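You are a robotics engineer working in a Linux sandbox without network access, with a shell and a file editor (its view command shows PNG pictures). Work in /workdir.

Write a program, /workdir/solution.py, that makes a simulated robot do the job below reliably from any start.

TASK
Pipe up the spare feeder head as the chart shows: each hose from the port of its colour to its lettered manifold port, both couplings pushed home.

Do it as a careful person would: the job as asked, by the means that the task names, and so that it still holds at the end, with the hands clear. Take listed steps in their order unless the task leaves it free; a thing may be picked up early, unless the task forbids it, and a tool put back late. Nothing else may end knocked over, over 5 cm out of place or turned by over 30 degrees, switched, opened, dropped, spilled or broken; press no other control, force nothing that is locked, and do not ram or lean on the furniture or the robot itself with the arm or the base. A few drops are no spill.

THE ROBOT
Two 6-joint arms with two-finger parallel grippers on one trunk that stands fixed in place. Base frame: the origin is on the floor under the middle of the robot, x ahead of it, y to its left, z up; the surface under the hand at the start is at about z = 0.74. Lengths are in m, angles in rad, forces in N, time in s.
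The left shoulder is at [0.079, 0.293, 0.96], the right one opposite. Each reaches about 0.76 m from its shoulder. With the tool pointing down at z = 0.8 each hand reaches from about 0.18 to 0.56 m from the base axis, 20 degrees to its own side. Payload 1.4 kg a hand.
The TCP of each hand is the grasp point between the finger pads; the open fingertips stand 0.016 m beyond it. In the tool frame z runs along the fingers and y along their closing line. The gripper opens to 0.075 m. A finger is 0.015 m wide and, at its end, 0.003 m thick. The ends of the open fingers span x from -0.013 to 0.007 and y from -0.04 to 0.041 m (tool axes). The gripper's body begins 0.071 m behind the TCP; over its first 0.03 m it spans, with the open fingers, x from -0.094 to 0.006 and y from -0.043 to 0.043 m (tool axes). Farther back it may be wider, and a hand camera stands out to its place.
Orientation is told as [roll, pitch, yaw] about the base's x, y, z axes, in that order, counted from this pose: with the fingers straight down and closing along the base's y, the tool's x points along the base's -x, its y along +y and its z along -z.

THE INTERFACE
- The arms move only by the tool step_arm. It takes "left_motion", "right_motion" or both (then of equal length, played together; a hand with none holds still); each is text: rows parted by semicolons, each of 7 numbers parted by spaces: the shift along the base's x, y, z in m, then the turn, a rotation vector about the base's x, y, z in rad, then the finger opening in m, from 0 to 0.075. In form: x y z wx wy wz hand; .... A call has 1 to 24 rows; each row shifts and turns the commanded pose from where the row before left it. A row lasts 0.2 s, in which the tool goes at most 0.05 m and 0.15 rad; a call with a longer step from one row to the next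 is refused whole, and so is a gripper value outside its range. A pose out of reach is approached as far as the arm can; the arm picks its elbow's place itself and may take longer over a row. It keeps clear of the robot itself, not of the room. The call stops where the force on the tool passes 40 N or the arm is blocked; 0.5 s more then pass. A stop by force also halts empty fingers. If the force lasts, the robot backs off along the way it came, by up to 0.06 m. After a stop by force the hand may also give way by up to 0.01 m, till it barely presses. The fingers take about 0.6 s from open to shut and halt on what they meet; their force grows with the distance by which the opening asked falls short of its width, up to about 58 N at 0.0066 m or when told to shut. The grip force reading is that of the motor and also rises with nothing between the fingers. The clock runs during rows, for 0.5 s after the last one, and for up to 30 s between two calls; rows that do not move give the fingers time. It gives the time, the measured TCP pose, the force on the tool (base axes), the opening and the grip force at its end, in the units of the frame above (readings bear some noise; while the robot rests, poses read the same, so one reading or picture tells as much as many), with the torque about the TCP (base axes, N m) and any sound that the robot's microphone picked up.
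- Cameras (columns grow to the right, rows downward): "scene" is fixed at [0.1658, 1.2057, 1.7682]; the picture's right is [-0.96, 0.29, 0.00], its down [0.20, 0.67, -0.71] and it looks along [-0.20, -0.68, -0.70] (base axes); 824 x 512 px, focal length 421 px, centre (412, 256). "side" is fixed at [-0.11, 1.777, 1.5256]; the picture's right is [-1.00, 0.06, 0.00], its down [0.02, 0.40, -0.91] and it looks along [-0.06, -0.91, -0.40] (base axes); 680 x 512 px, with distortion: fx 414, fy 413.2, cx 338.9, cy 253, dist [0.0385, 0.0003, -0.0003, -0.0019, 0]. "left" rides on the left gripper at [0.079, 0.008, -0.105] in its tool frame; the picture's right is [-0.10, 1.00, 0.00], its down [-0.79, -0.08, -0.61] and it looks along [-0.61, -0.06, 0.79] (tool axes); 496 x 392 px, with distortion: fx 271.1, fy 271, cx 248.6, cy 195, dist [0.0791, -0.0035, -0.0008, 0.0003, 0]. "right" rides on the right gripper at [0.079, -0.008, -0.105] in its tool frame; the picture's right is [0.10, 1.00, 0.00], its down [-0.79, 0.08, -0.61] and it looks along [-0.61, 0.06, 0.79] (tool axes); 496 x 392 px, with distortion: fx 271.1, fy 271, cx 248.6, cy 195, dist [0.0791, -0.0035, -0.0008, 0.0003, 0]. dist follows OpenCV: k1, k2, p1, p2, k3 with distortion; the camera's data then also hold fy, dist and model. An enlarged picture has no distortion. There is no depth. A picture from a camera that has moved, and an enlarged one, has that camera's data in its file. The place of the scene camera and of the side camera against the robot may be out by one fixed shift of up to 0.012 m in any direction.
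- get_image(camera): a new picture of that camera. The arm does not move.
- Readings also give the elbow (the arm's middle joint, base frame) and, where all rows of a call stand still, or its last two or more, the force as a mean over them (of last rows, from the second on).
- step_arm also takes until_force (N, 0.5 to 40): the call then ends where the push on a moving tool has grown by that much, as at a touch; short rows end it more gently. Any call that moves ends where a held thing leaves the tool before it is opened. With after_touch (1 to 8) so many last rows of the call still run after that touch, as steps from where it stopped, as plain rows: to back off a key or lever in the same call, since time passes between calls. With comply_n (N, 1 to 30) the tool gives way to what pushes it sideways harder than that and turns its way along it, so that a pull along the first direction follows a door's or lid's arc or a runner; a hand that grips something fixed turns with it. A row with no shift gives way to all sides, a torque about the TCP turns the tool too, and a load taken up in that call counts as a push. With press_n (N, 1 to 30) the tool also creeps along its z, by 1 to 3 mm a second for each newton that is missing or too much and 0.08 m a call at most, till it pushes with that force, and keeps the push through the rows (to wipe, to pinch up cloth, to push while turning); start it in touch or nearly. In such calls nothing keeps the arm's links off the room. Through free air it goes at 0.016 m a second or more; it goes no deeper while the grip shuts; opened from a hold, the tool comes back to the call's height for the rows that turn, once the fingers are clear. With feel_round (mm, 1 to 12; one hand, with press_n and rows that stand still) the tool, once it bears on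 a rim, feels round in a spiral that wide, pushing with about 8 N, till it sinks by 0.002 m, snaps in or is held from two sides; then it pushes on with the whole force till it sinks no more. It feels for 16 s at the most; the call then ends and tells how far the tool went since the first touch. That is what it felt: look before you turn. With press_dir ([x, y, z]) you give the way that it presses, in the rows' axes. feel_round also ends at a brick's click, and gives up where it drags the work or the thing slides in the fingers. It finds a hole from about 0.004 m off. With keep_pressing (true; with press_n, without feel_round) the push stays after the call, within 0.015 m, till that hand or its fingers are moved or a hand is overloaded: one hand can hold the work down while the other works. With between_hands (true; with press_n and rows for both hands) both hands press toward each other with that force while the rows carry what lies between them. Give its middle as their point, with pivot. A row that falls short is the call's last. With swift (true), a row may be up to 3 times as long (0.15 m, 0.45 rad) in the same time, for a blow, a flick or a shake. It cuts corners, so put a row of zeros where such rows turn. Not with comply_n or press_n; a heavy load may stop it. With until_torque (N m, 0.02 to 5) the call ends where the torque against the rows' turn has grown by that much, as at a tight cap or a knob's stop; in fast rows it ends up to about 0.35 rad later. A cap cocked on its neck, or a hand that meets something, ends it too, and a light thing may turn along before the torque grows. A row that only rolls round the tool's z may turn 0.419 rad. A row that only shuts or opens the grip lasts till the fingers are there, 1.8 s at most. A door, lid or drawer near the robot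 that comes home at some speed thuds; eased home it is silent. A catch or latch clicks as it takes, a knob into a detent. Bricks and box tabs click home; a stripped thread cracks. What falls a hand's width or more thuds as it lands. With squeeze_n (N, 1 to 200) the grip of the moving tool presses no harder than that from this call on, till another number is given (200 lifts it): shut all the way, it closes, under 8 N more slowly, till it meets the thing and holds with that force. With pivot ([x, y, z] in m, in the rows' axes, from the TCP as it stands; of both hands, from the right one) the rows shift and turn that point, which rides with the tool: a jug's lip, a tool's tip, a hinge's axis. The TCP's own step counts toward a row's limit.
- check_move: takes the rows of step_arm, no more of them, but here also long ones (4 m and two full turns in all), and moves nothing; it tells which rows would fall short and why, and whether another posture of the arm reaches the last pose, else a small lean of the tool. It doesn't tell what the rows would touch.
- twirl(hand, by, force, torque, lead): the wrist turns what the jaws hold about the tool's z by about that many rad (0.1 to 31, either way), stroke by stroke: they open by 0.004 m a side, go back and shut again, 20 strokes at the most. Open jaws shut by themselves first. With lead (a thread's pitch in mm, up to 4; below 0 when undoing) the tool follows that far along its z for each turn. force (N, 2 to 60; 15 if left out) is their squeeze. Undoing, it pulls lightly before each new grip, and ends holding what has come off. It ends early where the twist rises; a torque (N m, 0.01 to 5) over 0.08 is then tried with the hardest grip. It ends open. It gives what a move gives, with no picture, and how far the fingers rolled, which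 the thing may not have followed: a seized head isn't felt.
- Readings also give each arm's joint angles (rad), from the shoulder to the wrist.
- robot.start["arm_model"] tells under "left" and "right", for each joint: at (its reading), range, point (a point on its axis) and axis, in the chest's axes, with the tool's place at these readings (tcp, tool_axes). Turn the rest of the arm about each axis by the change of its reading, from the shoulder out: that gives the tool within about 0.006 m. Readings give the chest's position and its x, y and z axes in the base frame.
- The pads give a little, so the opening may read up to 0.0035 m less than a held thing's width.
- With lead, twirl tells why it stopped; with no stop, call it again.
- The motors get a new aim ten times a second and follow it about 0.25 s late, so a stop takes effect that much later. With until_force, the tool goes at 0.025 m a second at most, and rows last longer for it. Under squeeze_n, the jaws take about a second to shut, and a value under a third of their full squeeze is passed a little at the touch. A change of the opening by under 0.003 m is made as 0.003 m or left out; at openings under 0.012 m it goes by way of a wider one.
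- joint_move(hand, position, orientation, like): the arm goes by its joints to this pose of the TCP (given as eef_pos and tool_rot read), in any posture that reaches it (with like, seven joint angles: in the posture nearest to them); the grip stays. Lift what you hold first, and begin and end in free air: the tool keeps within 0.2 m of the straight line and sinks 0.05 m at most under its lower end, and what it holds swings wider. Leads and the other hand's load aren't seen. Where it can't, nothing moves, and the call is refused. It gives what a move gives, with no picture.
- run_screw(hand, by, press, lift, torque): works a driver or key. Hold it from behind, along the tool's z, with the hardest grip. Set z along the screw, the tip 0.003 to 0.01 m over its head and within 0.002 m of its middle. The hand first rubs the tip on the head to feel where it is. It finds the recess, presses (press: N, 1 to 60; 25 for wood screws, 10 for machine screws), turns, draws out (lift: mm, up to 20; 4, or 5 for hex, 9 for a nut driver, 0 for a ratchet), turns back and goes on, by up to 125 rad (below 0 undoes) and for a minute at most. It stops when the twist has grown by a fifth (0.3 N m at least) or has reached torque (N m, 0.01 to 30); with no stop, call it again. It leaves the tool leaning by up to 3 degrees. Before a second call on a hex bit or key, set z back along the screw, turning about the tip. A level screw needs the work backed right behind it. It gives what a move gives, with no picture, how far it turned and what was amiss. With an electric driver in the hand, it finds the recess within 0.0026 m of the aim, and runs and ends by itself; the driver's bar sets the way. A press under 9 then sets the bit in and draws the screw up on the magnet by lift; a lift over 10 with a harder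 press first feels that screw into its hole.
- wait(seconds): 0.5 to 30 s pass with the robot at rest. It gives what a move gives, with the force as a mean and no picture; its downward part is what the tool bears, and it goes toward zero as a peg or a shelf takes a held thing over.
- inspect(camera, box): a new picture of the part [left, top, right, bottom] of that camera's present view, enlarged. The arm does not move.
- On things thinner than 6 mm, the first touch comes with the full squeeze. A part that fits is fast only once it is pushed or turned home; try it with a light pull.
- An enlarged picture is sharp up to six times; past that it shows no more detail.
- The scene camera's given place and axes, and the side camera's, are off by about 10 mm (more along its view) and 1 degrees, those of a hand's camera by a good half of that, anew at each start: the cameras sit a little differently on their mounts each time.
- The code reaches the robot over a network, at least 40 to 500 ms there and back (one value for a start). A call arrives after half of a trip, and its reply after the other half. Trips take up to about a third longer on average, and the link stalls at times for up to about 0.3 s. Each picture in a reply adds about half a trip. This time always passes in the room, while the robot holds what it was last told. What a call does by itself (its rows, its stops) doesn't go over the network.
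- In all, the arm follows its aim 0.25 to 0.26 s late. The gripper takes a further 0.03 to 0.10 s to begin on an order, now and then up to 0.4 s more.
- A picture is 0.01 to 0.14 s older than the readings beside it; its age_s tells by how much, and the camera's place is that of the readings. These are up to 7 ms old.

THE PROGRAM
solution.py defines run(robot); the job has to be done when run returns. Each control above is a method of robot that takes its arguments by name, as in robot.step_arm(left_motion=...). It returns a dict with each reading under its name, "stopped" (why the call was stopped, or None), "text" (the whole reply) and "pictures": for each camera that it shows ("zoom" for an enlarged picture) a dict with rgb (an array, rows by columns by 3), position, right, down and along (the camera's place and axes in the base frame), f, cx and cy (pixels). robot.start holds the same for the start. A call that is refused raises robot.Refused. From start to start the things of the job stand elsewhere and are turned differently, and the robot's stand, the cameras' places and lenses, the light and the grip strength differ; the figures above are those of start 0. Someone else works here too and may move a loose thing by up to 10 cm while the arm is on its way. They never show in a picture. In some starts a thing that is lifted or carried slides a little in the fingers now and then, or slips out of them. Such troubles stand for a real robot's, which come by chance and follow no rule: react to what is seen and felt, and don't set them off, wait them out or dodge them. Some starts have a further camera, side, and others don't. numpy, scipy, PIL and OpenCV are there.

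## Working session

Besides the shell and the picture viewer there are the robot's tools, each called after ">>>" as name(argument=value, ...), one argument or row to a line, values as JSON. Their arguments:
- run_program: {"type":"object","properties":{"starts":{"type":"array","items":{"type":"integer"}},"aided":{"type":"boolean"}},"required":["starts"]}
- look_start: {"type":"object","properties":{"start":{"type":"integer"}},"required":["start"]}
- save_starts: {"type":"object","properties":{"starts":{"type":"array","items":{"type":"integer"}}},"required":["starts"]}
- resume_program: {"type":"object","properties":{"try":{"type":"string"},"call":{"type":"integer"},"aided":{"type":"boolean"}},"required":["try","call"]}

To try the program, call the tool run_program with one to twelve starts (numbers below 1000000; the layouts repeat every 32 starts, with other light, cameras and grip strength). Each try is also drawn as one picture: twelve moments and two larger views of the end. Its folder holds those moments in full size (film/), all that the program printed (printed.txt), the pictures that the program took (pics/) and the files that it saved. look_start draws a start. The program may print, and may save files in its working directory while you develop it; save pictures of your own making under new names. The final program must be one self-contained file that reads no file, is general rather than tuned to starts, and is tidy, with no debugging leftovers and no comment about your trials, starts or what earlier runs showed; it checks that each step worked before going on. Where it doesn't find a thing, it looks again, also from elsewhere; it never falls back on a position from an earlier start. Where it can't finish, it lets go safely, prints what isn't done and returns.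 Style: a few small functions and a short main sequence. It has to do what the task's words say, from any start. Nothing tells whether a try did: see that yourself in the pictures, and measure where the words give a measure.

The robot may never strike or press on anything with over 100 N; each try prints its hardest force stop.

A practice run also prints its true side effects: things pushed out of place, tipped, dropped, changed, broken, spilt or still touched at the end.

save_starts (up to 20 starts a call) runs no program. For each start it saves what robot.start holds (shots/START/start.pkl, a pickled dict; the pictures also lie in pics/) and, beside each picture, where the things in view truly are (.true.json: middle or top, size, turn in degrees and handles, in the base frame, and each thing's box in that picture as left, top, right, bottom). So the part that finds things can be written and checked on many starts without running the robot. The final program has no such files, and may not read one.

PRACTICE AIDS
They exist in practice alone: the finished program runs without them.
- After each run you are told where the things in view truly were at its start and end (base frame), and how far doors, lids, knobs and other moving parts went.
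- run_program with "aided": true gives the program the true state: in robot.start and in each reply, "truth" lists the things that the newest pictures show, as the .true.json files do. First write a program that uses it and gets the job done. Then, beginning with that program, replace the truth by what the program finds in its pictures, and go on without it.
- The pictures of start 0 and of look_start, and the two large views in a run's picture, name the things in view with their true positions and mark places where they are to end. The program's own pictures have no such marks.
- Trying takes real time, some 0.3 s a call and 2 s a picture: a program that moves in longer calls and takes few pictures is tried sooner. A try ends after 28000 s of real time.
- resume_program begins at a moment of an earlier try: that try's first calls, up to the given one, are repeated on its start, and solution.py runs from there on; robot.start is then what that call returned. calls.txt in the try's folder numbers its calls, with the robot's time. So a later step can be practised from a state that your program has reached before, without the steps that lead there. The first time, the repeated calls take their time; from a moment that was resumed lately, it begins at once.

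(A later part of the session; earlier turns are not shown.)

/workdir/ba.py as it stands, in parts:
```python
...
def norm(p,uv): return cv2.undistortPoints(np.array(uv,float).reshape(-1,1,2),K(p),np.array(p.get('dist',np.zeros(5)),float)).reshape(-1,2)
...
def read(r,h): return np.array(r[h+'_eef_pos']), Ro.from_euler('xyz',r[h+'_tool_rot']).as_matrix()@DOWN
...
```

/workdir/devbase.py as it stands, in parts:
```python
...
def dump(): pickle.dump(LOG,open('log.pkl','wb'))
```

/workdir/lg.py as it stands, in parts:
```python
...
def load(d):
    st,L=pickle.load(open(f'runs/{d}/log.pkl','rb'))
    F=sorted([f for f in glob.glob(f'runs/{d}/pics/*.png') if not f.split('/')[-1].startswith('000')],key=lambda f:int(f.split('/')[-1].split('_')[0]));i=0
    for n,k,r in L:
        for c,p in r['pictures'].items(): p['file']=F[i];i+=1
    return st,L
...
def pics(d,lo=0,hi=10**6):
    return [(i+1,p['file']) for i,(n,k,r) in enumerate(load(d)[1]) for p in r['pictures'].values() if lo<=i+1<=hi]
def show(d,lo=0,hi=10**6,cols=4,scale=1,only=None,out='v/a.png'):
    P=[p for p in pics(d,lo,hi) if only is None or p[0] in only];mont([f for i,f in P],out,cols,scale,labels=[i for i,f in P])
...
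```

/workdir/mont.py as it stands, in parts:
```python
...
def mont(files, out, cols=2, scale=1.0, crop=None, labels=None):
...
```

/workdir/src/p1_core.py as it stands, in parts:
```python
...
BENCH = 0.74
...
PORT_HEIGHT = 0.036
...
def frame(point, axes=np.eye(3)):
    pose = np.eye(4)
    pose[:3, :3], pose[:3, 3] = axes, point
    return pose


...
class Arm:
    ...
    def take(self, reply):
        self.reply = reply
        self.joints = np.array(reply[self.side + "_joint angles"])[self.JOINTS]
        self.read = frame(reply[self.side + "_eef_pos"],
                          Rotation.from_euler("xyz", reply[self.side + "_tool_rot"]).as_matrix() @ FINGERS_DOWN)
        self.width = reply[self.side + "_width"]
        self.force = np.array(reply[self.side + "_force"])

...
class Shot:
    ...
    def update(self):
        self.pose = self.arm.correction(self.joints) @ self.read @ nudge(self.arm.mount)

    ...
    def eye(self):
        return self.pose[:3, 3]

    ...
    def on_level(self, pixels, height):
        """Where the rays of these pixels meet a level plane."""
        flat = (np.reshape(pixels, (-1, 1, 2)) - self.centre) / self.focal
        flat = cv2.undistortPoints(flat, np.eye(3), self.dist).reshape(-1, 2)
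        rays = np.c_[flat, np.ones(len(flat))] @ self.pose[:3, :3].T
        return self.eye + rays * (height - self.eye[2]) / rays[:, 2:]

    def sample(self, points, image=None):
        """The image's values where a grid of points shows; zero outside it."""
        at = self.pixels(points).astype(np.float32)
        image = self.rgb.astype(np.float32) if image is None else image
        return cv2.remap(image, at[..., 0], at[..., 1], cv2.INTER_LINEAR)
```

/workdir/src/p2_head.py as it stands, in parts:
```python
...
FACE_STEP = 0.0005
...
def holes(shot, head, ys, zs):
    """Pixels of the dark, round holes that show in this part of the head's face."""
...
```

```bash
cd /workdir; cat src/p1_core.py
```

```text
"""Pipe up the feeder head: five hoses, each from its coloured port to its lettered port."""
import cv2
import numpy as np
from scipy.optimize import least_squares
from scipy.spatial.transform import Rotation

BENCH = 0.74
UP = np.array([0.0, 0.0, 1.0])
FINGERS_DOWN = np.diag([-1.0, 1.0, -1.0])
WIDE = 0.075

# The head, in its own frame: origin in the middle manifold port, x into the ports, y to the left.
PORT_Y = np.array([185, 140, 90, 45, 0, -45, -90, -140, -185, -230]) / 1000
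PORT_HEIGHT = 0.036


# ---------------------------------------------------------------- geometry

def turn(vector):
    return cv2.Rodrigues(np.asarray(vector, float))[0]


def turn_between(start, end):
    return Rotation.from_matrix(end @ start.T).as_rotvec()


def unit(vector):
    return vector / np.linalg.norm(vector, axis=-1, keepdims=True)


def frame(point, axes=np.eye(3)):
    pose = np.eye(4)
    pose[:3, :3], pose[:3, 3] = axes, point
    return pose


def place(pose, points):
    return np.asarray(points) @ pose[:3, :3].T + pose[:3, 3]


def nudge(six):
    """The pose for a shift and a rotation vector."""
    return frame(six[:3], turn(six[3:6]))


def shifted(pose, by):
    return frame(by) @ pose


def hand_axes(yaw, tilt):
    """Fingers down, leant forward by tilt, then turned about the vertical by yaw."""
    return turn(UP * yaw) @ turn([0, -tilt, 0]) @ FINGERS_DOWN


def grid(us, vs):
    """Points (u, v, 0), with u along the rows and v along the columns."""
    u, v = np.meshgrid(us, vs, indexing="ij")
    return np.dstack([u, v, np.zeros_like(u)])


# ---------------------------------------------------------------- arms and cameras

class Arm:
    """One arm. Poses are true ones: the calibrated joint offsets are applied to the readings."""
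    JOINTS = [0, 1, 3, 4, 5, 6]

    def __init__(self, robot, side):
        self.robot, self.side = robot, side
        model, chest = robot.start["arm_model"][side], np.array(robot.start["chest position"])
        self.rest, self.limits, self.points, axes = (
            np.array(model[key])[self.JOINTS] for key in ("at", "range", "point", "axis"))
        self.points, self.axes = self.points + chest, unit(axes)
        self.tool = frame(chest + model["tcp"], Rotation.from_matrix(np.transpose(model["tool_axes"])).as_matrix())
        self.offsets, self.mount, self.play_angle = np.zeros(6), np.zeros(6), 0.0
        self.grip = WIDE
        self.take(robot.start)
        self.aim = self.read

    def take(self, reply):
        self.reply = reply
        self.joints = np.array(reply[self.side + "_joint angles"])[self.JOINTS]
        self.read = frame(reply[self.side + "_eef_pos"],
                          Rotation.from_euler("xyz", reply[self.side + "_tool_rot"]).as_matrix() @ FINGERS_DOWN)
        self.width = reply[self.side + "_width"]
        self.force = np.array(reply[self.side + "_force"])

    def chain(self, joints):
        """The tool's pose, and a point on each joint's axis with that axis."""
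        pose, points, axes = np.eye(4), [], []
        for point, axis, angle in zip(self.points, self.axes, joints - self.rest):
            points.append(place(pose, point))
            axes.append(pose[:3, :3] @ axis)
            spin = turn(axis * angle)
            pose = pose @ frame(point - spin @ point, spin)
        return pose @ self.tool, np.array(points), np.array(axes)

    def correction(self, joints):
        """What takes a pose as read at these joint angles to the true one."""
        read, points, axes = self.chain(joints)
        weight = np.cross(place(read, [-0.035, 0, -0.13]) - points[4], -UP) @ axes[4]
        slack = np.eye(6)[4] * self.play_angle * np.tanh(weight / 0.004)
        return self.chain(joints + self.offsets + slack)[0] @ np.linalg.inv(read)

    @property
    def pose(self):
        return self.correction(self.joints) @ self.read

    def solve(self, pose, margin=0.05):
        """Joint readings that give this true pose, or None."""
        low, high = self.limits[:, 0] + margin, self.limits[:, 1] - margin
        low[2] = max(low[2], 0.5)
        away = pose[:3, 3] - self.points[0]
        joints = np.array([np.arctan2(away[1], away[0]) * self.axes[0, 2], 0.6, 1.5, 0.8, 1.57, 0.0])
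        for _ in range(30):
            now, points, axes = self.chain(joints + self.offsets)
            miss = np.r_[pose[:3, 3] - now[:3, 3], 0.2 * turn_between(now[:3, :3], pose[:3, :3])]
            if np.linalg.norm(miss) < 1e-4:
                return joints
            slope = np.vstack([np.cross(axes, now[:3, 3] - points).T, 0.2 * axes.T])
            step = np.linalg.solve(slope.T @ slope + 1e-4 * np.eye(6), slope.T @ miss)
            joints = np.clip(joints + step * min(1, 0.7 / np.abs(step).max()), low, high)
        return None

    def reading_for(self, pose):
        joints = self.solve(pose, margin=0.0)
        return np.linalg.inv(self.correction(self.joints if joints is None else joints)) @ pose

    def play(self, rows, **options):
        """Run rows (shift, turn) in the frame of the readings. False if they were cut short."""
        for first in range(0, len(rows), 24):
            part = rows[first:first + 24]
            text = ";".join(" ".join("%.5f" % v for v in (*row, self.grip)) for row in part)
            self.take(self.robot.step_arm(**{self.side + "_motion": text}, **options))
            for row in part:
                self.aim = frame(self.aim[:3, 3] + row[:3], turn(row[3:]) @ self.aim[:3, :3])
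            if self.reply["stopped"] or "short" in self.reply["text"]:
                self.aim = self.read
                return False
        return True

    def move(self, *poses, pace=0.04, rest=1, **options):
        """Go through these true poses in straight lines, at pace metres a row."""
        rows, last = [], self.aim
        for goal in map(self.reading_for, poses):
            shift, spin = goal[:3, 3] - last[:3, 3], turn_between(last[:3, :3], goal[:3, :3])
            count = int(max(np.linalg.norm(shift) / pace, np.linalg.norm(spin) / 0.14)) + 1
            rows += [np.r_[shift, spin] / count] * count
            last = goal
        return self.play(rows + [np.zeros(6)] * rest, **options)

    def set_grip(self, width, **options):
        self.grip = width
        self.play([np.zeros(6)] * 2, **options)

    def look(self, box=None):
        if box is None:
            return Shot(self, self.robot.get_image(camera=self.side)["pictures"][self.side])
        box = [int(v) for v in box]
        return Shot(self, self.robot.inspect(camera=self.side, box=box)["pictures"]["zoom"])


class Shot:
    """A picture of a hand camera."""

    def __init__(self, arm, picture):
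        self.arm, self.joints, self.tool_read = arm, arm.joints, arm.read
        self.rgb = picture["rgb"]
        self.focal = np.array([picture["f"], picture.get("fy", picture["f"])])
        self.centre = np.array([picture["cx"], picture["cy"]])
        self.dist = np.array(picture.get("dist", np.zeros(5)), float)
        axes = np.transpose([picture["right"], picture["down"], picture["along"]])
        self.read = frame(picture["position"], Rotation.from_matrix(axes).as_matrix())
        self.update()

    def update(self):
        self.pose = self.arm.correction(self.joints) @ self.read @ nudge(self.arm.mount)

    @property
    def eye(self):
        return self.pose[:3, 3]

    def pixels(self, points, pose=None):
        local = place(np.linalg.inv(self.pose if pose is None else pose), points)
        depth = np.maximum(local[..., 2], 1e-3)
        x, y = local[..., 0] / depth, local[..., 1] / depth
        k1, k2, p1, p2, k3 = self.dist
        r2 = np.minimum(x * x + y * y, 4)
        gain = 1 + r2 * (k1 + r2 * (k2 + r2 * k3))
        return np.stack([x * gain + 2 * p1 * x * y + p2 * (r2 + 2 * x * x),
                         y * gain + 2 * p2 * x * y + p1 * (r2 + 2 * y * y)], -1) * self.focal + self.centre

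    def on_level(self, pixels, height):
        """Where the rays of these pixels meet a level plane."""
        flat = (np.reshape(pixels, (-1, 1, 2)) - self.centre) / self.focal
        flat = cv2.undistortPoints(flat, np.eye(3), self.dist).reshape(-1, 2)
        rays = np.c_[flat, np.ones(len(flat))] @ self.pose[:3, :3].T
        return self.eye + rays * (height - self.eye[2]) / rays[:, 2:]

    def sample(self, points, image=None):
        """The image's values where a grid of points shows; zero outside it."""
        at = self.pixels(points).astype(np.float32)
        image = self.rgb.astype(np.float32) if image is None else image
        return cv2.remap(image, at[..., 0], at[..., 1], cv2.INTER_LINEAR)
```

```bash
cd /workdir; cat src/p2_head.py; cat exp.py; cat src/dev.py; cat lg.py; cat mont.py
```

```text
# ---------------------------------------------------------------- the head, and calibration on it

FACE_STEP = 0.0005


def face_points(head, ys, zs):
    """A grid on the face of the head that holds the ports."""
    return place(head, grid(zs, ys)[..., ::-1])


def disc(radius):
    """A round kernel with a soft edge; the radius is in pixels."""
    span = np.arange(-15, 16)
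    return np.clip(radius + 0.5 - np.hypot(*np.meshgrid(span, span)), 0, 1).astype(np.float32)


def holes(shot, head, ys, zs):
    """Pixels of the dark, round holes that show in this part of the head's face."""
    light = shot.sample(face_points(head, ys, zs)).max(axis=2)
    core, rim = disc(0.0046 / FACE_STEP), disc(0.007 / FACE_STEP)
    match = cv2.filter2D(light, -1, (rim - core) / (rim - core).sum() - core / core.sum())
    soft = cv2.GaussianBlur(light, (0, 0), 1.5)
    peaks = (match == cv2.dilate(match, np.ones((21, 21)))) & (match > 4)
    angles = np.linspace(0, 2 * np.pi, 24, endpoint=False)
    circle = np.array([np.cos(angles), np.sin(angles)]) / FACE_STEP
    found = []
    for row, col in np.argwhere(peaks[20:-20, 20:-20]) + 20:
        def around(radius):
            return soft[tuple(np.rint(circle * radius + [[row], [col]]).astype(int))]
        if around(0.009).min() < 1.45 * around(0.002).max() + 4 or around(0.009).max() > 1.6 * around(0.009).min():
            continue
        fine = [(a - c) / (2 * (a - 2 * b + c)) * FACE_STEP
                for a, b, c in (match[row - 1:row + 2, col], match[row, col - 1:col + 2])]
        found.append(shot.pixels(place(head, [0, ys[col] + fine[1], zs[row] + fine[0]])))
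    return np.reshape(found, (-1, 2))


def ports(head):
    return place(head, np.outer(PORT_Y, [0, 1, 0]))


def match_row(shot, pixels, near=None, within=1.0):
    """Match holes to the row of ports: the head's pose, and the pixel of each port that shows."""
    if len(pixels) < 3:
        return None, {}
    spots = shot.on_level(pixels, BENCH + PORT_HEIGHT)
    spots = spots[:, 0] + 1j * spots[:, 1]
    best, answer = 0, (None, {})
    first, second = np.triu_indices(len(PORT_Y), 1)
    for a in spots:
        for b in spots[spots.imag < a.imag]:
            along = (a - b) / (PORT_Y[first] - PORT_Y[second])
            for k in np.flatnonzero((abs(abs(along) - 1) < 0.15) & (abs(along.real) < 0.5)):
                middle = a - along[k] * PORT_Y[first[k]]
                if near is not None and abs(middle - complex(*near[:2, 3])) > within:
                    continue
                gaps = abs((middle + along[k] * PORT_Y)[:, None] - spots)
                score = np.exp(-(gaps.min(axis=1) / 0.003) ** 2).sum()
                if score > best:
                    head = frame([middle.real, middle.imag, BENCH + PORT_HEIGHT], turn(UP * np.angle(along[k] / 1j)))
                    seen = {i: pixels[gap.argmin()] for i, gap in enumerate(gaps) if gap.min() < 0.005}
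                    best, answer = score, (head, seen)
    return answer


def search_head(shot):
    """Look for the row of ports anywhere in the picture."""
    found = (None, {})
    for ahead in (0.20, 0.26, 0.33):
        wall = frame([shot.eye[0] + ahead, shot.eye[1], BENCH + PORT_HEIGHT])
        pixels = holes(shot, wall, np.arange(-0.36, 0.36, FACE_STEP), np.arange(-0.09, 0.08, FACE_STEP))
        if len(pixels) >= 7:
            found = max(found, match_row(shot, pixels), key=lambda match: len(match[1]))
    return found


def ports_near(shot, head, within):
    """The pixel of each port that shows within this distance of where it is expected."""
    span = np.arange(-within - 0.011, within + 0.011, FACE_STEP)
    seen = {}
    for index, point in enumerate(ports(head)):
        pixels = holes(shot, head, span + PORT_Y[index], span)
        if len(pixels) == 1:
            seen[index] = pixels[0]
    return seen


# The corners of the open fingertips that stand out farthest in the hand's picture, in tool axes.
TIP_CORNERS = np.array([[0.003, -0.039, 0.016], [0.003, 0.039, 0.016]])


def fingertip_pixels(shot):
    """The two open fingertips against a plain ground, or None."""
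    light = cv2.GaussianBlur(shot.rgb.max(axis=2).astype(np.float32), (0, 0), 0.8)
    ground, finger = np.median(light[:len(light) // 4]), np.percentile(light, 8)
    cover = np.clip((0.85 * ground - light) / (0.85 * ground - 1.25 * finger), 0, 1)
    size = max(3, int(0.008 * shot.focal[0]))
    _, labels = cv2.connectedComponents(cv2.morphologyEx(np.uint8(cover > 0.5), cv2.MORPH_OPEN, np.ones((2, 2))))
    tips = []
    for half in np.array_split(np.arange(light.shape[1]), 2):
        rows, cols = np.nonzero(np.isin(labels[:, half], np.setdiff1d(labels[-1, half], [0])))
        if len(rows) == 0 or rows.min() < 5:
            return None
        top = rows.min()
        col = half[0] + cols[rows < top + size].mean()
        strip = cover[top - 3:top + 3, int(col):int(col) + 2].mean(axis=1)
        tips.append([col, top + 2.5 - strip.sum()])
    return np.array(tips)


def weights(shot, points):
    """Whitens the misses of these points' pixels, given that each joint has a little play."""
    _, pivots, axes = shot.arm.chain(shot.joints)
    base = shot.pixels(points)
    slopes = np.array([(shot.pixels(points - 1e-4 * np.cross(axis, points - pivot)) - base).ravel() / 1e-4
                       for pivot, axis in zip(pivots, axes)])
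    slopes *= np.radians([0.1, 0.1, 0.1, 0.15, 0.2, 0.15])[:, None]
    return np.linalg.inv(np.linalg.cholesky(slopes.T @ slopes + np.eye(base.size) * (0.001 * shot.focal[0]) ** 2))


class Calibration:
    """Fits the head's pose, and each arm's joint offsets and camera mount, to what was seen and felt."""
    SPREAD = np.r_[np.radians([1, 1, 1, 2, 2, 2]), 0.005, 0.005, 0.009, np.radians([0.5, 0.5, 0.5, 0.3])]

    def __init__(self, arms):
        self.arms, self.head = arms, None
        self.sightings, self.tips, self.touches = [], [], []

    def add(self, shot, seen):
        self.sightings.append((shot, list(seen), np.array(list(seen.values())),
                               weights(shot, ports(self.head)[list(seen)])))
        self.fit()

    def misfit(self, values):
        self.head = frame(values[:3], turn(UP * values[3]))
        errors = values[4:].reshape(len(self.arms), -1)
        for arm, error in zip(self.arms, errors):
            arm.offsets, arm.mount, arm.play_angle = error[:6], error[6:12], error[12]
        misses = [(errors / self.SPREAD).ravel(), [(values[2] - BENCH - PORT_HEIGHT) / 0.001]]
        for shot, indices, pixels, weight in self.sightings:
            shot.update()
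            misses.append(weight @ (shot.pixels(ports(self.head)[indices]) - pixels).ravel())
        for shot, pixels in self.tips:
            miss = shot.pixels(place(shot.tool_read, TIP_CORNERS), shot.read @ nudge(shot.arm.mount)) - pixels
            misses.append(miss.ravel() / shot.focal[0] / 0.001)
        for arm, joints, point in self.touches:
            misses.append([(place(arm.correction(joints), point)[2] - BENCH) / 0.0005])
        return np.concatenate(misses)

    def fit(self):
        start = np.r_[self.head[:3, 3], turn_between(np.eye(3), self.head[:3, :3])[2],
                      np.ravel([np.r_[arm.offsets, arm.mount, arm.play_angle] for arm in self.arms])]
        self.misfit(least_squares(self.misfit, start, loss="soft_l1", f_scale=2.0, x_scale=0.01, max_nfev=12).x)


def view_of(target, distance, yaw, tilt):
    """A pose from which the target shows in the open part of the picture, above the fingertips."""
    axes = hand_axes(np.radians(yaw), np.radians(tilt))
    return frame(target - axes @ (np.array([-0.36, 0, 0.93]) * distance + [0.079, 0, -0.105]), axes)

def home(arm): return frame([0.22, 0.46 if arm.side=='left' else -0.46, 0.98], hand_axes(0.7 if arm.side=='left' else -0.7, 0.1))

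def calibrate(arms):
    cal = Calibration(arms)
    left, right = arms
    right.move(home(right))
    for arm in arms:
        arm.grip = WIDE
        arm.move(frame([0.29, 0.16 if arm is left else 0.0, 0.95], hand_axes(0, 0.1)), frame([0.29, 0.16 if arm is left else 0.0, 0.87], hand_axes(0, 0)))
        shot = arm.look([115, 50, 385, 215])
        tips = fingertip_pixels(shot); dbg('tips', tips)
        cal.tips.append((shot, tips))
        arm.grip = 0.0
        if arm is left:
            arm.move(frame([0.33, 0.16, 0.95], hand_axes(0, 0.44)))
            shot = arm.look()
            cal.head, seen = search_head(shot); dbg('head', cal.head[:3, 3], list(seen))
            cal.sightings.append((shot, seen)); cal.fit()
        views = [(0,.30,0,25), (-.12,.27,-35,20), (0.08,.24,0,38), (0.05,.28,45,20), (-.15,.24,0,33)] if arm is left else [(-.15,.28,20,25), (-.1,.3,55,20), (-.18,.24,0,38), (-.2, .28,-25,25)]
        for y, d, yaw, tilt in views:
            pose = view_of(place(cal.head, [0, y, 0]), d, yaw, tilt)
            if arm.solve(pose) is None: dbg('no reach', y, d, yaw, tilt); continue
            ok = arm.move(pose)
            shot = arm.look()
            head, seen = match_row(shot, holes(shot, cal.head, np.arange(-0.29, 0.25, FACE_STEP), np.arange(-0.045, 0.045, FACE_STEP)), cal.head, 0.035)
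            if len(seen) >= 4:
                cal.sightings.append((shot, seen)); cal.fit()
            dbg(arm.side, ok, pose[:3, 3], list(seen), cal.head[:3, 3], np.degrees(arm.offsets), arm.mount)
        spots = [(.33, .15), (.33, .52), (.60, .55), (.60,.36), (.60, .15)] if arm is left else [(.60, -.05), (.60, -.24), (.33, -.18)]
        for x, y in spots:
            yaw = np.degrees(np.arctan2(y - arm.points[0][1], x - arm.points[0][0])) * 0.6
            for tilt in (5, 10, 15, 20, 25, 30):
                pose = view_of(np.array([x, y, BENCH]), 0.33, yaw, tilt)
                if arm.solve(pose) is not None: break
            ok = arm.move(pose); arm.look(); dbg('view', x, y, tilt, ok, pose[:3, 3])
        arm.move(home(arm))
    return cal

def run(robot):
    arms = [Arm(robot, 'left'), Arm(robot, 'right')]
    cal = calibrate(arms)
    _pk.dump((cal.head, [(a.offsets, a.mount) for a in arms]), open('cal.pkl', 'wb'))


# ================= DEV ONLY
import pickle as _pk, time as _tm, traceback as _tb
np.set_printoptions(precision=4, suppress=True, linewidth=200)
_LOG = []
def dbg(*a):
    with open('dbg.txt', 'a') as f: print('[%d]' % len(_LOG), *a, file=f)
class _Rec:
    def __init__(s, r): s._r = r; s.start = r.start; s.Refused = r.Refused; s.last = r.start
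    def __getattr__(s, n):
        def call(**k):
            x = getattr(s._r, n)(**k); s.last = x
            y = dict(x); y['pictures'] = {c: {a: b for a, b in p.items() if a != 'rgb'} for c, p in x.get('pictures', {}).items()}
            _LOG.append((n, k, y)); return x
        return call
_run = run
def run(robot):
    r = _Rec(robot); t = _tm.time(); c = _tm.process_time()
    try: _run(r)
    except Exception: dbg(_tb.format_exc()); print(_tb.format_exc()[-600:])
    finally:
        _pk.dump(({k: v for k, v in robot.start.items() if k != 'pictures'}, _LOG), open('log.pkl', 'wb'))
        dbg('real %.0f cpu %.0f' % (_tm.time() - t, _tm.process_time() - c))
import pickle,glob,json,types,numpy as np,cv2
from mont import mont
np.set_printoptions(precision=4,suppress=True,linewidth=200)
def load(d):
    st,L=pickle.load(open(f'runs/{d}/log.pkl','rb'))
    F=sorted([f for f in glob.glob(f'runs/{d}/pics/*.png') if not f.split('/')[-1].startswith('000')],key=lambda f:int(f.split('/')[-1].split('_')[0]));i=0
    for n,k,r in L:
        for c,p in r['pictures'].items(): p['file']=F[i];i+=1
    return st,L
def img(p): return cv2.imread(p['file'])[...,::-1].copy()
def pics(d,lo=0,hi=10**6):
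    return [(i+1,p['file']) for i,(n,k,r) in enumerate(load(d)[1]) for p in r['pictures'].values() if lo<=i+1<=hi]
def show(d,lo=0,hi=10**6,cols=4,scale=1,only=None,out='v/a.png'):
    P=[p for p in pics(d,lo,hi) if only is None or p[0] in only];mont([f for i,f in P],out,cols,scale,labels=[i for i,f in P])
def shots(d,G,cal=None):
    "yield (call number, Shot, reply) ; G = namespace with Arm, Shot"
    st,L=load(d);rb=types.SimpleNamespace(start=st);A={h:G['Arm'](rb,h) for h in ('left','right')}
    if cal:
        for a,(o,m) in zip(A.values(),cal): a.offsets,a.mount=o,m
    for i,(n,k,r) in enumerate(L):
        if 'left_eef_pos' in r:
            for a in A.values(): a.take(r)
        for p in r['pictures'].values():
            if k['camera'] in A:
                s=G['Shot'](A[k['camera']],{**p,'rgb':img(p)});s.width=A[k['camera']].width
                yield i+1,s,r
import sys
from PIL import Image, ImageDraw
def mont(files, out, cols=2, scale=1.0, crop=None, labels=None):
    ims=[]
    for i,f in enumerate(files):
        im=Image.open(f).convert('RGB') if isinstance(f,str) else Image.fromarray(f)
        if crop: im=im.crop(crop)
        if scale!=1: im=im.resize((int(im.width*scale),int(im.height*scale)),Image.LANCZOS)
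        ImageDraw.Draw(im).text((3,3),str(labels[i]) if labels else (f[-30:] if isinstance(f,str) else str(i)),fill=(255,0,255))
        ims.append(im)
    w=max(i.width for i in ims);h=max(i.height for i in ims)
    rows=(len(ims)+cols-1)//cols
    M=Image.new('RGB',(w*cols,h*rows))
    for i,im in enumerate(ims): M.paste(im,((i%cols)*w,(i//cols)*h))
    M.save(out)
if __name__=='__main__':
    mont(sys.argv[4:],sys.argv[1],int(sys.argv[2]),float(sys.argv[3]))
```

View /workdir/start0/pics/000_scene.png

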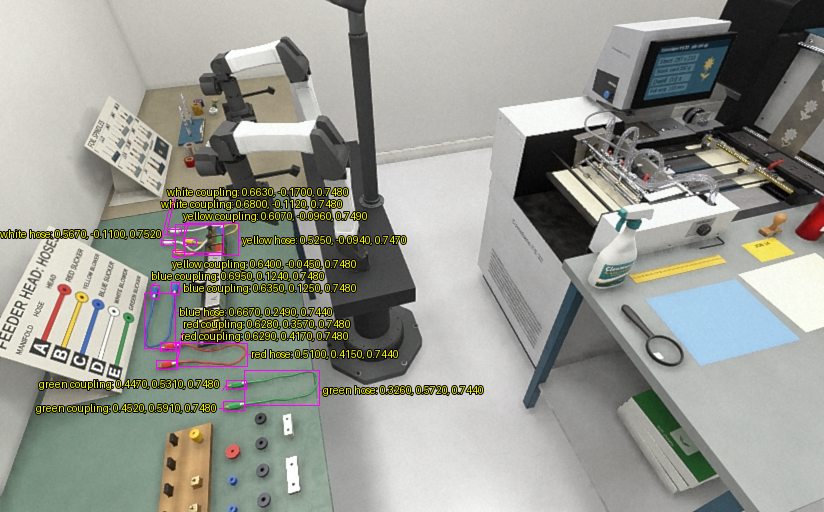

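```bash
cd /workdir; python -c "
import lg
lg.show('005_start0',0,100,cols=4,scale=0.8)
print([i for i,f in lg.pics('005_start0')])
"; cat runs/005_start0/dbg.txt; cat t2.py; python -c "
import json
d=json.load(open('/workdir/shots/14/pics/000_scene.true.json'))
print(json.dumps(d)[:2500])"
```

```text
[3, 5, 7, 9, 11, 13, 15, 17, 19, 21, 23, 25, 28, 30, 32]
[3] tips [[130.05   245.7229]
 [405.6562 219.8855]]
[5] head [0.4995 0.1695 0.776 ] [0, 1, 2, 3, 4, 5, 6, 7, 8, 9]
[7] left True [0.3735 0.1571 0.9216] [0, 2, 3, 4, 5, 6, 7, 8, 9] [0.47   0.1721 0.7761] [ 0.     -0.0088  1.1138  1.864  -0.6118  3.7803] [-0.0059  0.0069 -0.0006  0.0002 -0.0023  0.0049]
[9] left True [0.4171 0.0906 0.9071] [5, 6, 7, 8, 9] [0.4616 0.168  0.7756] [ 0.      0.334   0.0619  3.8441 -0.8541  2.4061] [-0.0013  0.0077 -0.0015  0.005  -0.0317 -0.0003]
[11] left True [0.3852 0.248  0.8642] [2, 3, 4, 5, 6] [0.4635 0.1652 0.7755] [-0.      0.7009 -0.2838  3.4859 -1.3447  2.2531] [-0.0031  0.0082 -0.0015  0.0084 -0.0203  0.0013]
[13] left True [0.4125 0.1631 0.9141] [0, 1, 2, 3, 4, 5] [0.466  0.164  0.7752] [-0.      1.1534 -0.1313  2.3908 -1.82    1.9301] [-0.0059  0.0081 -0.003   0.0059 -0.0018  0.005 ]
[15] left True [0.3926 0.014  0.8703] [4, 5, 6, 7, 8, 9] [0.4647 0.1624 0.7752] [ 0.      1.3274 -0.0383  2.2393 -2.2511  2.096 ] [-0.0065  0.0071 -0.0043 -0.0022  0.0026  0.0071]
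[17] view 0.33 0.15 5 True [0.2754 0.1671 0.9377]
[19] view 0.33 0.52 5 True [0.2775 0.4972 0.9377]
[21] view 0.6 0.55 15 True [0.5124 0.5267 0.9247]
[23] view 0.6 0.36 10 True [0.5259 0.3551 0.9319]
[25] view 0.6 0.15 15 True [0.5105 0.1647 0.9247]
[28] tips [[114.4688 237.2213]
 [405.3636 261.0701]]
[30] right True [ 0.3822 -0.0168  0.9068] [] [0.4647 0.1624 0.7752] [-0. -0. -0. -0. -0. -0.] [ 0. -0. -0. -0.  0. -0.]
[32] Traceback (most recent call last):
  File "solution.py", line 408, in run
    try: _run(r)
         ~~~~^^^
  File "solution.py", line 387, in run
    cal = calibrate(arms)
  File "solution.py", line 371, in calibrate
    head, seen = match_row(shot, holes(shot, cal.head, np.arange(-0.29, 0.25, FACE_STEP), np.arange(-0.045, 0.045, FACE_STEP)), cal.head, 0.035)
                 ~~~~~~~~~^^^^^^^^^^^^^^^^^^^^^^^^^^^^^^^^^^^^^^^^^^^^^^^^^^^^^^^^^^^^^^^^^^^^^^^^^^^^^^^^^^^^^^^^^^^^^^^^^^^^^^^^^^^^^^^^^^^^^^
  File "solution.py", line 246, in match_row
    spots = shot.on_level(pixels, BENCH + PORT_HEIGHT)
  File "solution.py", line 192, in on_level
    flat = cv2.undistortPoints(flat, np.eye(3), self.dist).reshape(-1, 2)
           ~~~~~~~~~~~~~~~~~~~^^^^^^^^^^^^^^^^^^^^^^^^^^^^
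cv2.error: OpenCV(4.12.0) /io/opencv/modules/calib3d/src/undistort.dispatch.cpp:347: error: (-215:Assertion failed) CV_IS_MAT(_src) && CV_IS_MAT(_dst) && (_src->rows == 1 || _src->cols == 1) && (_dst->rows == 1 || _dst->cols == 1) && _src->cols + _src->rows - 1 == _dst->rows + _dst->cols - 1 && (CV_MAT_TYPE(_src->type) == CV_32FC2 || CV_MAT_TYPE(_src->type) == CV_64FC2) && (CV_MAT_TYPE(_dst->type) == CV_32FC2 || CV_MAT_TYPE(_dst->type) == CV_64FC2) in function 'cvUndistortPointsInternal'


[32] real 59 cpu 3
from lg import *
import sys
exec(open('src/p1_core.py').read()+open('src/p2_head.py').read())
def calib(d):
    S=list(shots(d,globals()));arms=[S[0][1].arm];cal=Calibration(arms)
    cal.tips.append((S[0][1],fingertip_pixels(S[0][1])))
    cal.head,seen=search_head(S[1][1]);cal.add(S[1][1],seen)
    for n,shot,r in S[2:7]:
        shot.update()
        head, seen = match_row(shot, holes(shot, cal.head, np.arange(-0.29, 0.25, FACE_STEP), np.arange(-0.045, 0.045, FACE_STEP)), cal.head, 0.035)
        if len(seen)>3: cal.add(shot,seen)
    for n,s,r in S: s.update()
    return S,cal
if __name__=='__main__':
  out=[]
  for d in sys.argv[1:]:
    S,cal=calib(d);a=cal.arms[0]
    print(d,cal.head[:3,3],np.degrees(a.offsets),a.mount,np.degrees(a.play_angle))
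    for shot,ix,px,w in cal.sightings:
        e=shot.pixels(ports(cal.head)[ix])-px;print('   ',e.mean(0).round(1),e.std(0).round(2),(w@e.ravel()).std().round(2))
    for n,s,r in S[7:12]:
        for t in r['truth']:
            if 'coupling' in t['name'] and 'box' in t and 60<t['box'][0]<400 and 10<t['box'][1]<170:
                im=s.sample(place(frame(t['centre'],turn(UP*np.radians(t['yaw']+90))),grid(np.arange(.04,-.05,-.0004),np.arange(.025,-.025,-.0004)))).astype(np.uint8)
                im[100,::4]=255,0,255;im[::4,62]=255,0,255;out.append(im)
  mont(out,'v/a.png',14)
{"time_s": 0.0, "things": [{"name": "green hose", "centre": [0.402, 0.536, 0.744], "corners": [[0.331, 0.563, 0.743], [0.323, 0.506, 0.743], [0.503, 0.508, 0.748], [0.502, 0.568, 0.748]], "top_z": 0.749, "box": [508, 274, 546, 315]}, {"name": "green coupling", "centre": [0.525, 0.569, 0.748], "size": [0.017, 0.017, 0.05], "yaw": -89.0, "tilt": 90, "foot_top_z": [0.74, 0.757], "box": [545, 308, 554, 320]}, {"name": "green coupling", "centre": [0.526, 0.509, 0.748], "size": [0.017, 0.017, 0.05], "yaw": -89.0, "tilt": 90, "foot_top_z": [0.74, 0.757], "box": [533, 315, 542, 326]}, {"name": "red hose", "centre": [0.295, 0.355, 0.744], "corners": [[0.214, 0.343, 0.742], [0.389, 0.308, 0.748], [0.4, 0.367, 0.748], [0.216, 0.384, 0.742]], "top_z": 0.749, "box": [461, 272, 490, 310]}, {"name": "red coupling", "centre": [0.423, 0.363, 0.748], "size": [0.017, 0.017, 0.05], "yaw": -100.0, "tilt": 90, "foot_top_z": [0.74, 0.757], "box": [488, 307, 495, 319]}, {"name": "red coupling", "centre": [0.412, 0.304, 0.748], "size": [0.017, 0.017, 0.05], "yaw": -100.0, "tilt": 90, "foot_top_z": [0.74, 0.757], "box": [474, 310, 481, 323]}, {"name": "blue hose", "centre": [0.625, 0.292, 0.744], "corners": [[0.592, 0.192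, 0.748], [0.652, 0.191, 0.748], [0.649, 0.376, 0.743], [0.607, 0.374, 0.743]], "top_z": 0.749, "box": [477, 353, 528, 388]}, {"name": "blue coupling", "centre": [0.651, 0.168, 0.748], "size": [0.017, 0.017, 0.05], "yaw": 178.0, "tilt": 90, "foot_top_z": [0.74, 0.757], "box": [472, 386, 486, 395]}, {"name": "blue coupling", "centre": [0.591, 0.169, 0.748], "size": [0.017, 0.017, 0.05], "yaw": 178.0, "tilt": 90, "foot_top_z": [0.74, 0.757], "box": [464, 370, 478, 378]}, {"name": "yellow hose", "centre": [0.34, -0.167, 0.744], "corners": [[0.26, -0.18, 0.743], [0.277, -0.224, 0.743], [0.444, -0.154, 0.748], [0.421, -0.099, 0.748]], "top_z": 0.749, "box": [340, 333, 385, 375]}, {"name": "yellow coupling", "centre": [0.442, -0.09, 0.748], "size": [0.017, 0.017, 0.05], "yaw": -67.0, "tilt": 90, "foot_top_z": [0.74, 0.757], "box": [384, 362, 394, 372]}, {"name": "yellow coupling", "centre": [0.465, -0.145, 0.748], "size": [0.017, 0.017, 0.05], "yaw": -67.0, "tilt": 90, "foot_top_z": [0.74, 0.757], "box": [372, 374, 383, 385]}, {"name": "white hose", "centre": [0.569, -0.218, 0.744], "corners": [[0.494, -0.217, 0.743], [0.506, -0.273, 0.743], [0.674, -0.208, 0.748], [0.652, -0.152, 0.748]], "top_z": 0.749, "box": [347, 396, 397, 449]}, {"name": "white coupling", "centre":
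```

View /workdir/v/a.png

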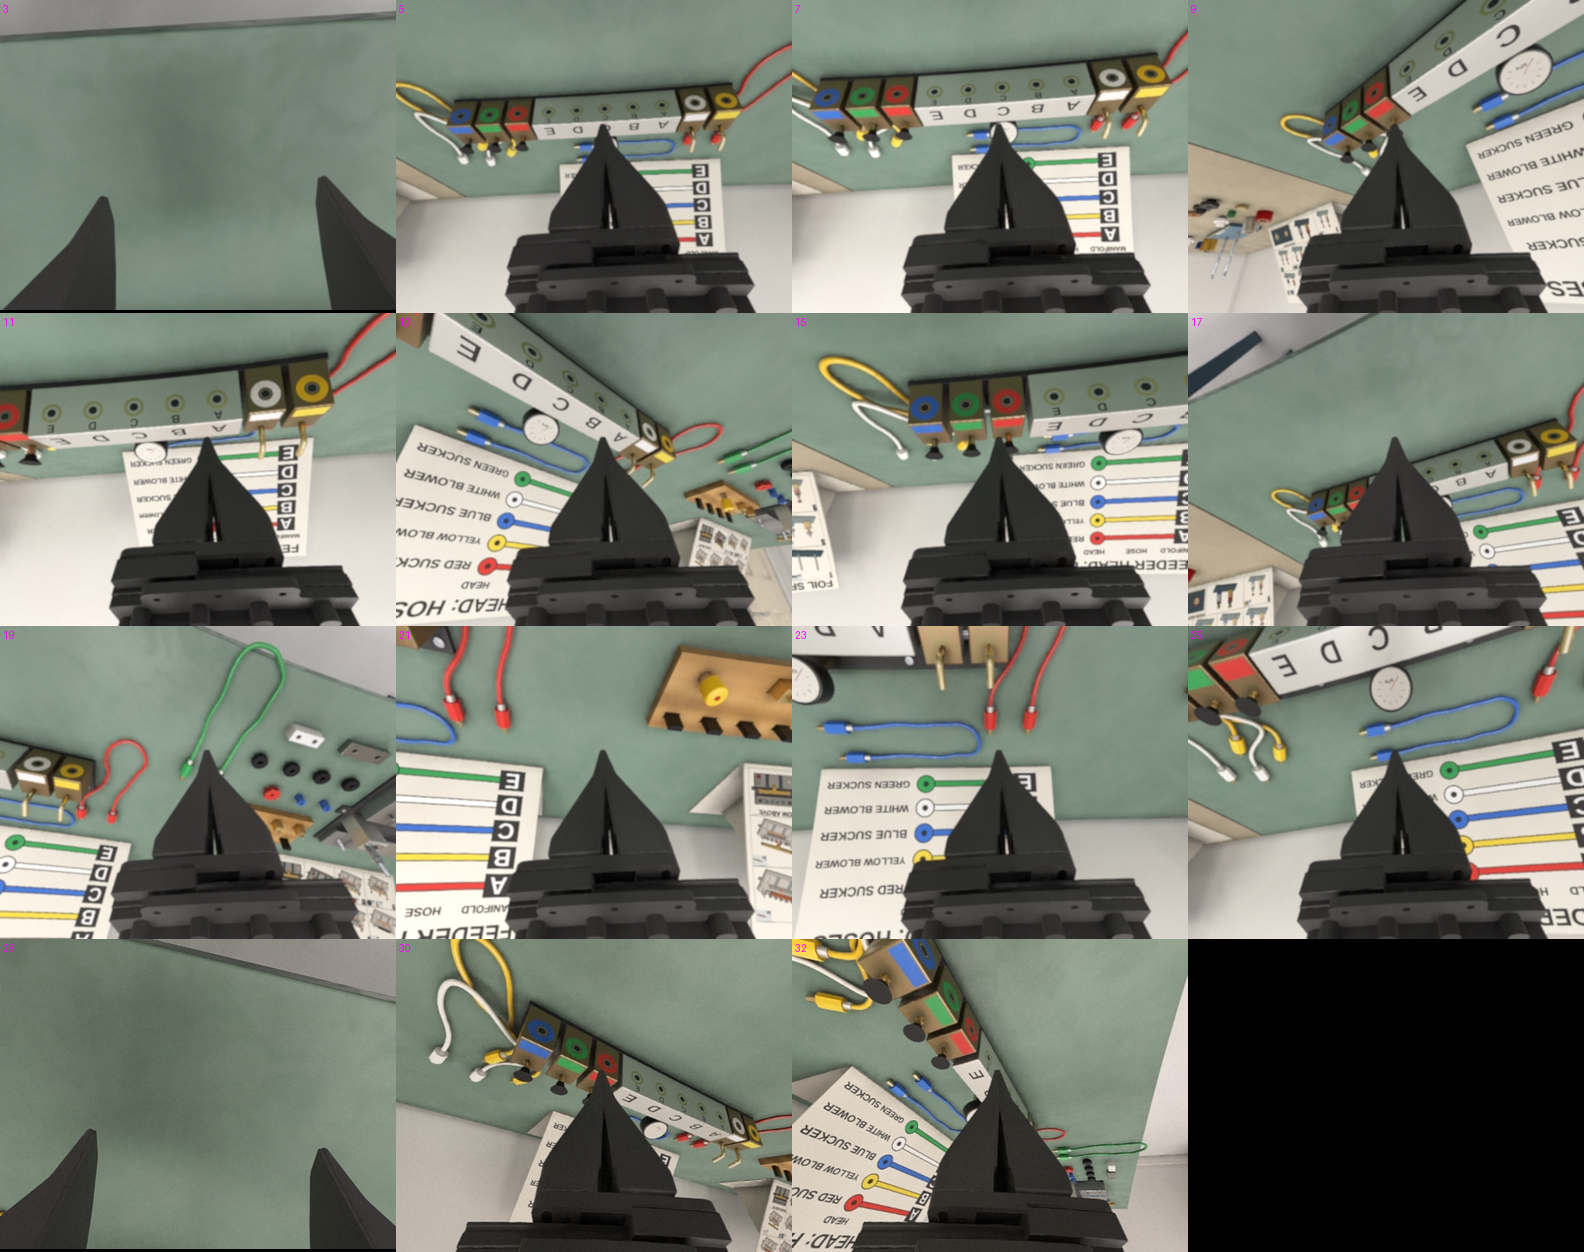

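```bash
cd /workdir; ls runs/005_start0 runs/005_start0/pics | head -60; head -12 runs/005_start0/calls.txt | cut -c1-200; df -h . | tail -1; python -c "
import lg
st,L=lg.load('005_start0')
print(L[1][2]['text']); print(L[6][2]['text'][:600]); print(L[6][2]['truth'][:3]); print(L[1][2].keys())
"
```

```text
runs/005_start0:
calls.txt
dbg.txt
film
film.png
log.pkl
pics
printed.txt
solution.py

runs/005_start0/pics:
000_left.json
000_left.png
000_right.json
000_right.png
000_scene.json
000_scene.png
000_side.json
000_side.png
003_zoom.json
003_zoom.png
006_left.json
006_left.png
008_left.json
008_left.png
011_left.json
011_left.png
013_left.json
013_left.png
016_left.json
016_left.png
018_left.json
018_left.png
021_left.json
021_left.png
023_left.json
023_left.png
026_left.json
026_left.png
028_left.json
028_left.png
031_left.json
031_left.png
035_zoom.json
035_zoom.png
037_right.json
037_right.png
040_right.json
040_right.png
1 2.1 s step_arm
2 4.2 s step_arm
3 4.5 s inspect
4 6.5 s step_arm
5 6.9 s get_image
6 9.1 s step_arm
7 9.5 s get_image
8 12.0 s step_arm
9 12.3 s get_image
10 15.0 s step_arm
11 15.3 s get_image
12 18.3 s step_arm
/dev/vda        252G  1.8G   80G   3% /
time: 4.2
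left_eef_pos: [0.2897, 0.1609, 0.8699]
left_tool_rot: [0.003, 0.0, 0.002]
left_force: [-0.9, 0.7, 0.6]
left_moment: [0.0, 0.01, 0.04]
left_width: 0.075
left_finger_force: 0.0
left_joint angles: [0.471, 0.225, 0.0, 2.025, 0.894, 1.573, 0.473]
left_elbow: [0.13, 0.264, 1.2171]
right_eef_pos: [0.2188, -0.4597, 0.9795]
right_tool_rot: [-0.007, -0.098, -0.689]
right_force: [0.1, -1.0, -0.1]
right_moment: [-0.02, 0.04, 0.04]
right_width: 0.075
right_finger_force: 0.1
right_joint angles: [-0.773, -0.101, 0.0, 1.911, 1.234, 1.571, -0.082]
right_elbow: [0.0549, -0.2951, 1.223]
left joints allow a turn about the tool's z of: [2.618, -1.571]
chest position: [-0.0, -0.0, 0.9602]
chest axes: [[1.0, 0.0, 0.0], [0.0, 1.0, 0.0], [0.0, 0.0, 1.0]]
taken
[{'name': 'green hose', 'centre': [0.326, 0.572, 0.744], 'corners': [[0.245, 0.551, 0.743], [0.424, 0.533, 0.748], [0.429, 0.593, 0.748], [0.259, 0.607, 0.743]], 'top_z': 0.749}, {'name': 'green coupling', 'centre': [0.452, 0.591, 0.748], 'size': [0.017, 0.017, 0.05], 'yaw': -95.0, 'tilt': 90, 'foot_top_z': [0.74, 0.757]}, {'name': 'green coupling', 'centre': [0.447, 0.531, 0.748], 'size': [0.017, 0.017, 0.05], 'yaw': -95.0, 'tilt': 90, 'foot_top_z': [0.74, 0.757]}]
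dict_keys(['stopped', 'text', 'time', 'left_eef_pos', 'left_tool_rot', 'left_force', 'left_moment', 'left_width', 'left_finger_force', 'left_joint angles', 'left_elbow', 'right_eef_pos', 'right_tool_rot', 'right_force', 'right_moment', 'right_width', 'right_finger_force', 'right_joint angles', 'right_elbow', "left joints allow a turn about the tool's z of", 'chest position', 'chest axes', 'truth', 'pictures'])
```

```bash
cd /workdir; cat > src/dev.py <<'EOF'


# ================= DEV ONLY
import pickle as _pk, time as _tm, traceback as _tb, os as _os
np.set_printoptions(precision=4, suppress=True, linewidth=200)
_LOG = []
_LAST = {}
def dbg(*a):
    with open('dbg.txt', 'a') as f: print('[%d]' % len(_LOG), *a, file=f)
def _unpack(y):
    x = dict(y); x['pictures'] = {c: {**p, 'rgb': cv2.imdecode(np.frombuffer(p['png'], np.uint8), 1)} for c, p in y.get('pictures', {}).items()}
    return x
def _pack(x):
    y = dict(x); y['pictures'] = {c: {**{a: b for a, b in p.items() if a != 'rgb'}, 'png': cv2.imencode('.png', np.ascontiguousarray(p['rgb']))[1].tobytes()} for c, p in x.get('pictures', {}).items()}
    return y
class _Rec:
    def __init__(s, r):
        s._r = r; s.start = r.start; s.Refused = r.Refused; s.old = []
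        if r.start.get('time', 1) > 0.01:
            name, n = open('/workdir/replay.txt').read().split()
            st, L = _pk.load(open('/workdir/runs/%s/log.pkl' % name, 'rb'))
            s.start = _unpack(st); s.old = L[:int(n)]
            dbg('replay', name, n, r.start.get('time'), s.old[-1][2].get('time'))
        _LAST.update(s.start)
    def __getattr__(s, n):
        def call(**k):
            if len(_LOG) < len(s.old):
                e = s.old[len(_LOG)]
                if e[0] != n: raise RuntimeError('replay diverged at %d: %s vs %s' % (len(_LOG) + 1, e[0], n))
                if e[1] != k: dbg('replay args differ')
                _LOG.append(e); x = _unpack(e[2])
            else:
                x = getattr(s._r, n)(**k); _LOG.append((n, k, _pack(x)))
            _LAST.update(x); return x
        return call
_run = run
def run(robot):
    r = _Rec(robot); t = _tm.time(); c = _tm.process_time()
    try: _run(r)
    except Exception: dbg(_tb.format_exc()); print(_tb.format_exc()[-600:])
    finally:
        _pk.dump((_pack(r.start), _LOG), open('log.pkl', 'wb'))
        dbg('real %.0f cpu %.0f' % (_tm.time() - t, _tm.process_time() - c))
EOF
cat > lg.py <<'EOF'
import pickle,glob,json,types,numpy as np,cv2
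from mont import mont
np.set_printoptions(precision=4,suppress=True,linewidth=200)
def full(d):
    d=str(d)
    g=glob.glob(f'runs/{d}')or glob.glob(f'runs/{d}_*'); return g[0]
def load(d):
    d=full(d)
    st,L=pickle.load(open(f'{d}/log.pkl','rb'))
    if 'pictures' not in st:
        F=sorted([f for f in glob.glob(f'{d}/pics/*.png') if not f.split('/')[-1].startswith('000')],key=lambda f:int(f.split('/')[-1].split('_')[0]));i=0
        for n,k,r in L:
            for c,p in r['pictures'].items(): p['file']=F[i];i+=1
    return st,L
def img(p): return cv2.imread(p['file'])[...,::-1].copy() if 'file' in p else cv2.imdecode(np.frombuffer(p['png'],np.uint8),1)
def pics(d,lo=0,hi=10**6):
    return [(i+1,p) for i,(n,k,r) in enumerate(load(d)[1]) for p in r['pictures'].values() if lo<=i+1<=hi]
def show(d,lo=0,hi=10**6,cols=4,scale=1,only=None,out='v/a.png'):
    P=[p for p in pics(d,lo,hi) if only is None or p[0] in only];mont([img(f) for i,f in P],out,cols,scale,labels=[i for i,f in P])
def shots(d,G,cal=None):
    "yield (call number, Shot, reply) ; G = namespace with Arm, Shot"
    st,L=load(d);rb=types.SimpleNamespace(start=st);A={h:G['Arm'](rb,h) for h in ('left','right')}
    if cal:
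        for a,(o,m) in zip(A.values(),cal): a.offsets,a.mount=o,m
    for i,(n,k,r) in enumerate(L):
        if 'left_eef_pos' in r:
            for a in A.values(): a.take(r)
        for p in r['pictures'].values():
            if k.get('camera') in A:
                s=G['Shot'](A[k['camera']],{**p,'rgb':img(p)});s.width=A[k['camera']].width
                yield i+1,s,r
if __name__=='__main__':
    import sys
    a=sys.argv
    show(a[1],int(a[2]),int(a[3]),int(a[4]) if len(a)>4 else 4,float(a[5]) if len(a)>5 else 0.8)
EOF
cat > t4.py <<'EOF'
from lg import *
exec(open('src/p1_core.py').read()+open('src/p2_head.py').read())
out=[]
for d in ['005_start0','005_start1','005_start2','005_start7']:
    S=list(shots(d,globals()))
    shot=S[1][1]
    out.append(shot.rgb)
    for ahead in (0.20,0.26,0.33):
        wall = frame([shot.eye[0] + ahead, shot.eye[1], BENCH + PORT_HEIGHT])
        px = holes(shot, wall, np.arange(-0.36, 0.36, FACE_STEP), np.arange(-0.09, 0.08, FACE_STEP))
        if len(px)<3: continue
        sp=shot.on_level(px,0.776); sp=sp[np.argsort(-sp[:,1])]
        a=np.linspace(0,2*np.pi,24,endpoint=False)
        c=np.stack([0*a,np.cos(a),np.sin(a)],-1)
        i,o=[np.median(shot.sample(sp[:,None]+r*c),axis=1) for r in (0.013,0.0175)]
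        print(d,ahead,(np.linalg.norm(i-o,axis=1)/np.linalg.norm(o,axis=1)).round(2), sp[:,1].round(3))
mont(out,'v/a.png',2)
EOF
python t4.py
```

```text
005_start0 0.2 [0.02 0.02 0.51 0.36 0.54] [ 0.122  0.076  0.024 -0.022 -0.067]
005_start0 0.26 [0.82 1.1  0.02 0.03 0.03 0.02 0.03 0.51 0.36 0.52] [ 0.364  0.317  0.263  0.216  0.169  0.122  0.076  0.024 -0.022 -0.068]
005_start0 0.33 [0.02 0.03 0.02 0.02 0.03 0.5  0.36 0.53] [ 0.263  0.216  0.169  0.122  0.076  0.024 -0.022 -0.068]
005_start1 0.2 [0.75 1.11 0.02 0.03 0.02 0.03 0.03 0.39 0.27 0.35] [ 0.354  0.31   0.259  0.213  0.166  0.119  0.07   0.016 -0.034 -0.086]
005_start1 0.26 [0.02 0.02 0.02 0.03 0.03 0.4  0.27 0.4 ] [ 0.259  0.213  0.166  0.119  0.07   0.016 -0.034 -0.085]
005_start1 0.33 [0.02 0.02 0.02 0.03 0.03 0.4  0.28 0.42] [ 0.259  0.213  0.166  0.119  0.07   0.016 -0.033 -0.084]
005_start2 0.2 [0.9  1.53 0.01 0.01 0.01 0.01 0.02 0.49 0.36] [0.376 0.334 0.287 0.244 0.2   0.155 0.109 0.057 0.009]
005_start2 0.26 [0.8  1.28 0.01 0.01 0.01 0.01 0.02 0.5  0.37] [0.373 0.337 0.287 0.244 0.2   0.155 0.109 0.057 0.009]
005_start2 0.33 [0.01 0.01 0.01 0.01 0.02 0.51 0.38] [0.287 0.244 0.2   0.155 0.109 0.057 0.009]
005_start7 0.2 [0.02 0.01 0.01 0.54 0.39 0.58] [ 0.172  0.126  0.081  0.032 -0.013 -0.056]
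005_start7 0.26 [0.7  1.11 0.01 0.02 0.01 0.02 0.01 0.52 0.39 0.45] [ 0.366  0.315  0.264  0.217  0.172  0.126  0.081  0.032 -0.013 -0.057]
005_start7 0.33 [0.02 0.01 0.01 0.02 0.01 0.54 0.39 0.59] [ 0.264  0.217  0.172  0.126  0.081  0.032 -0.013 -0.056]
```

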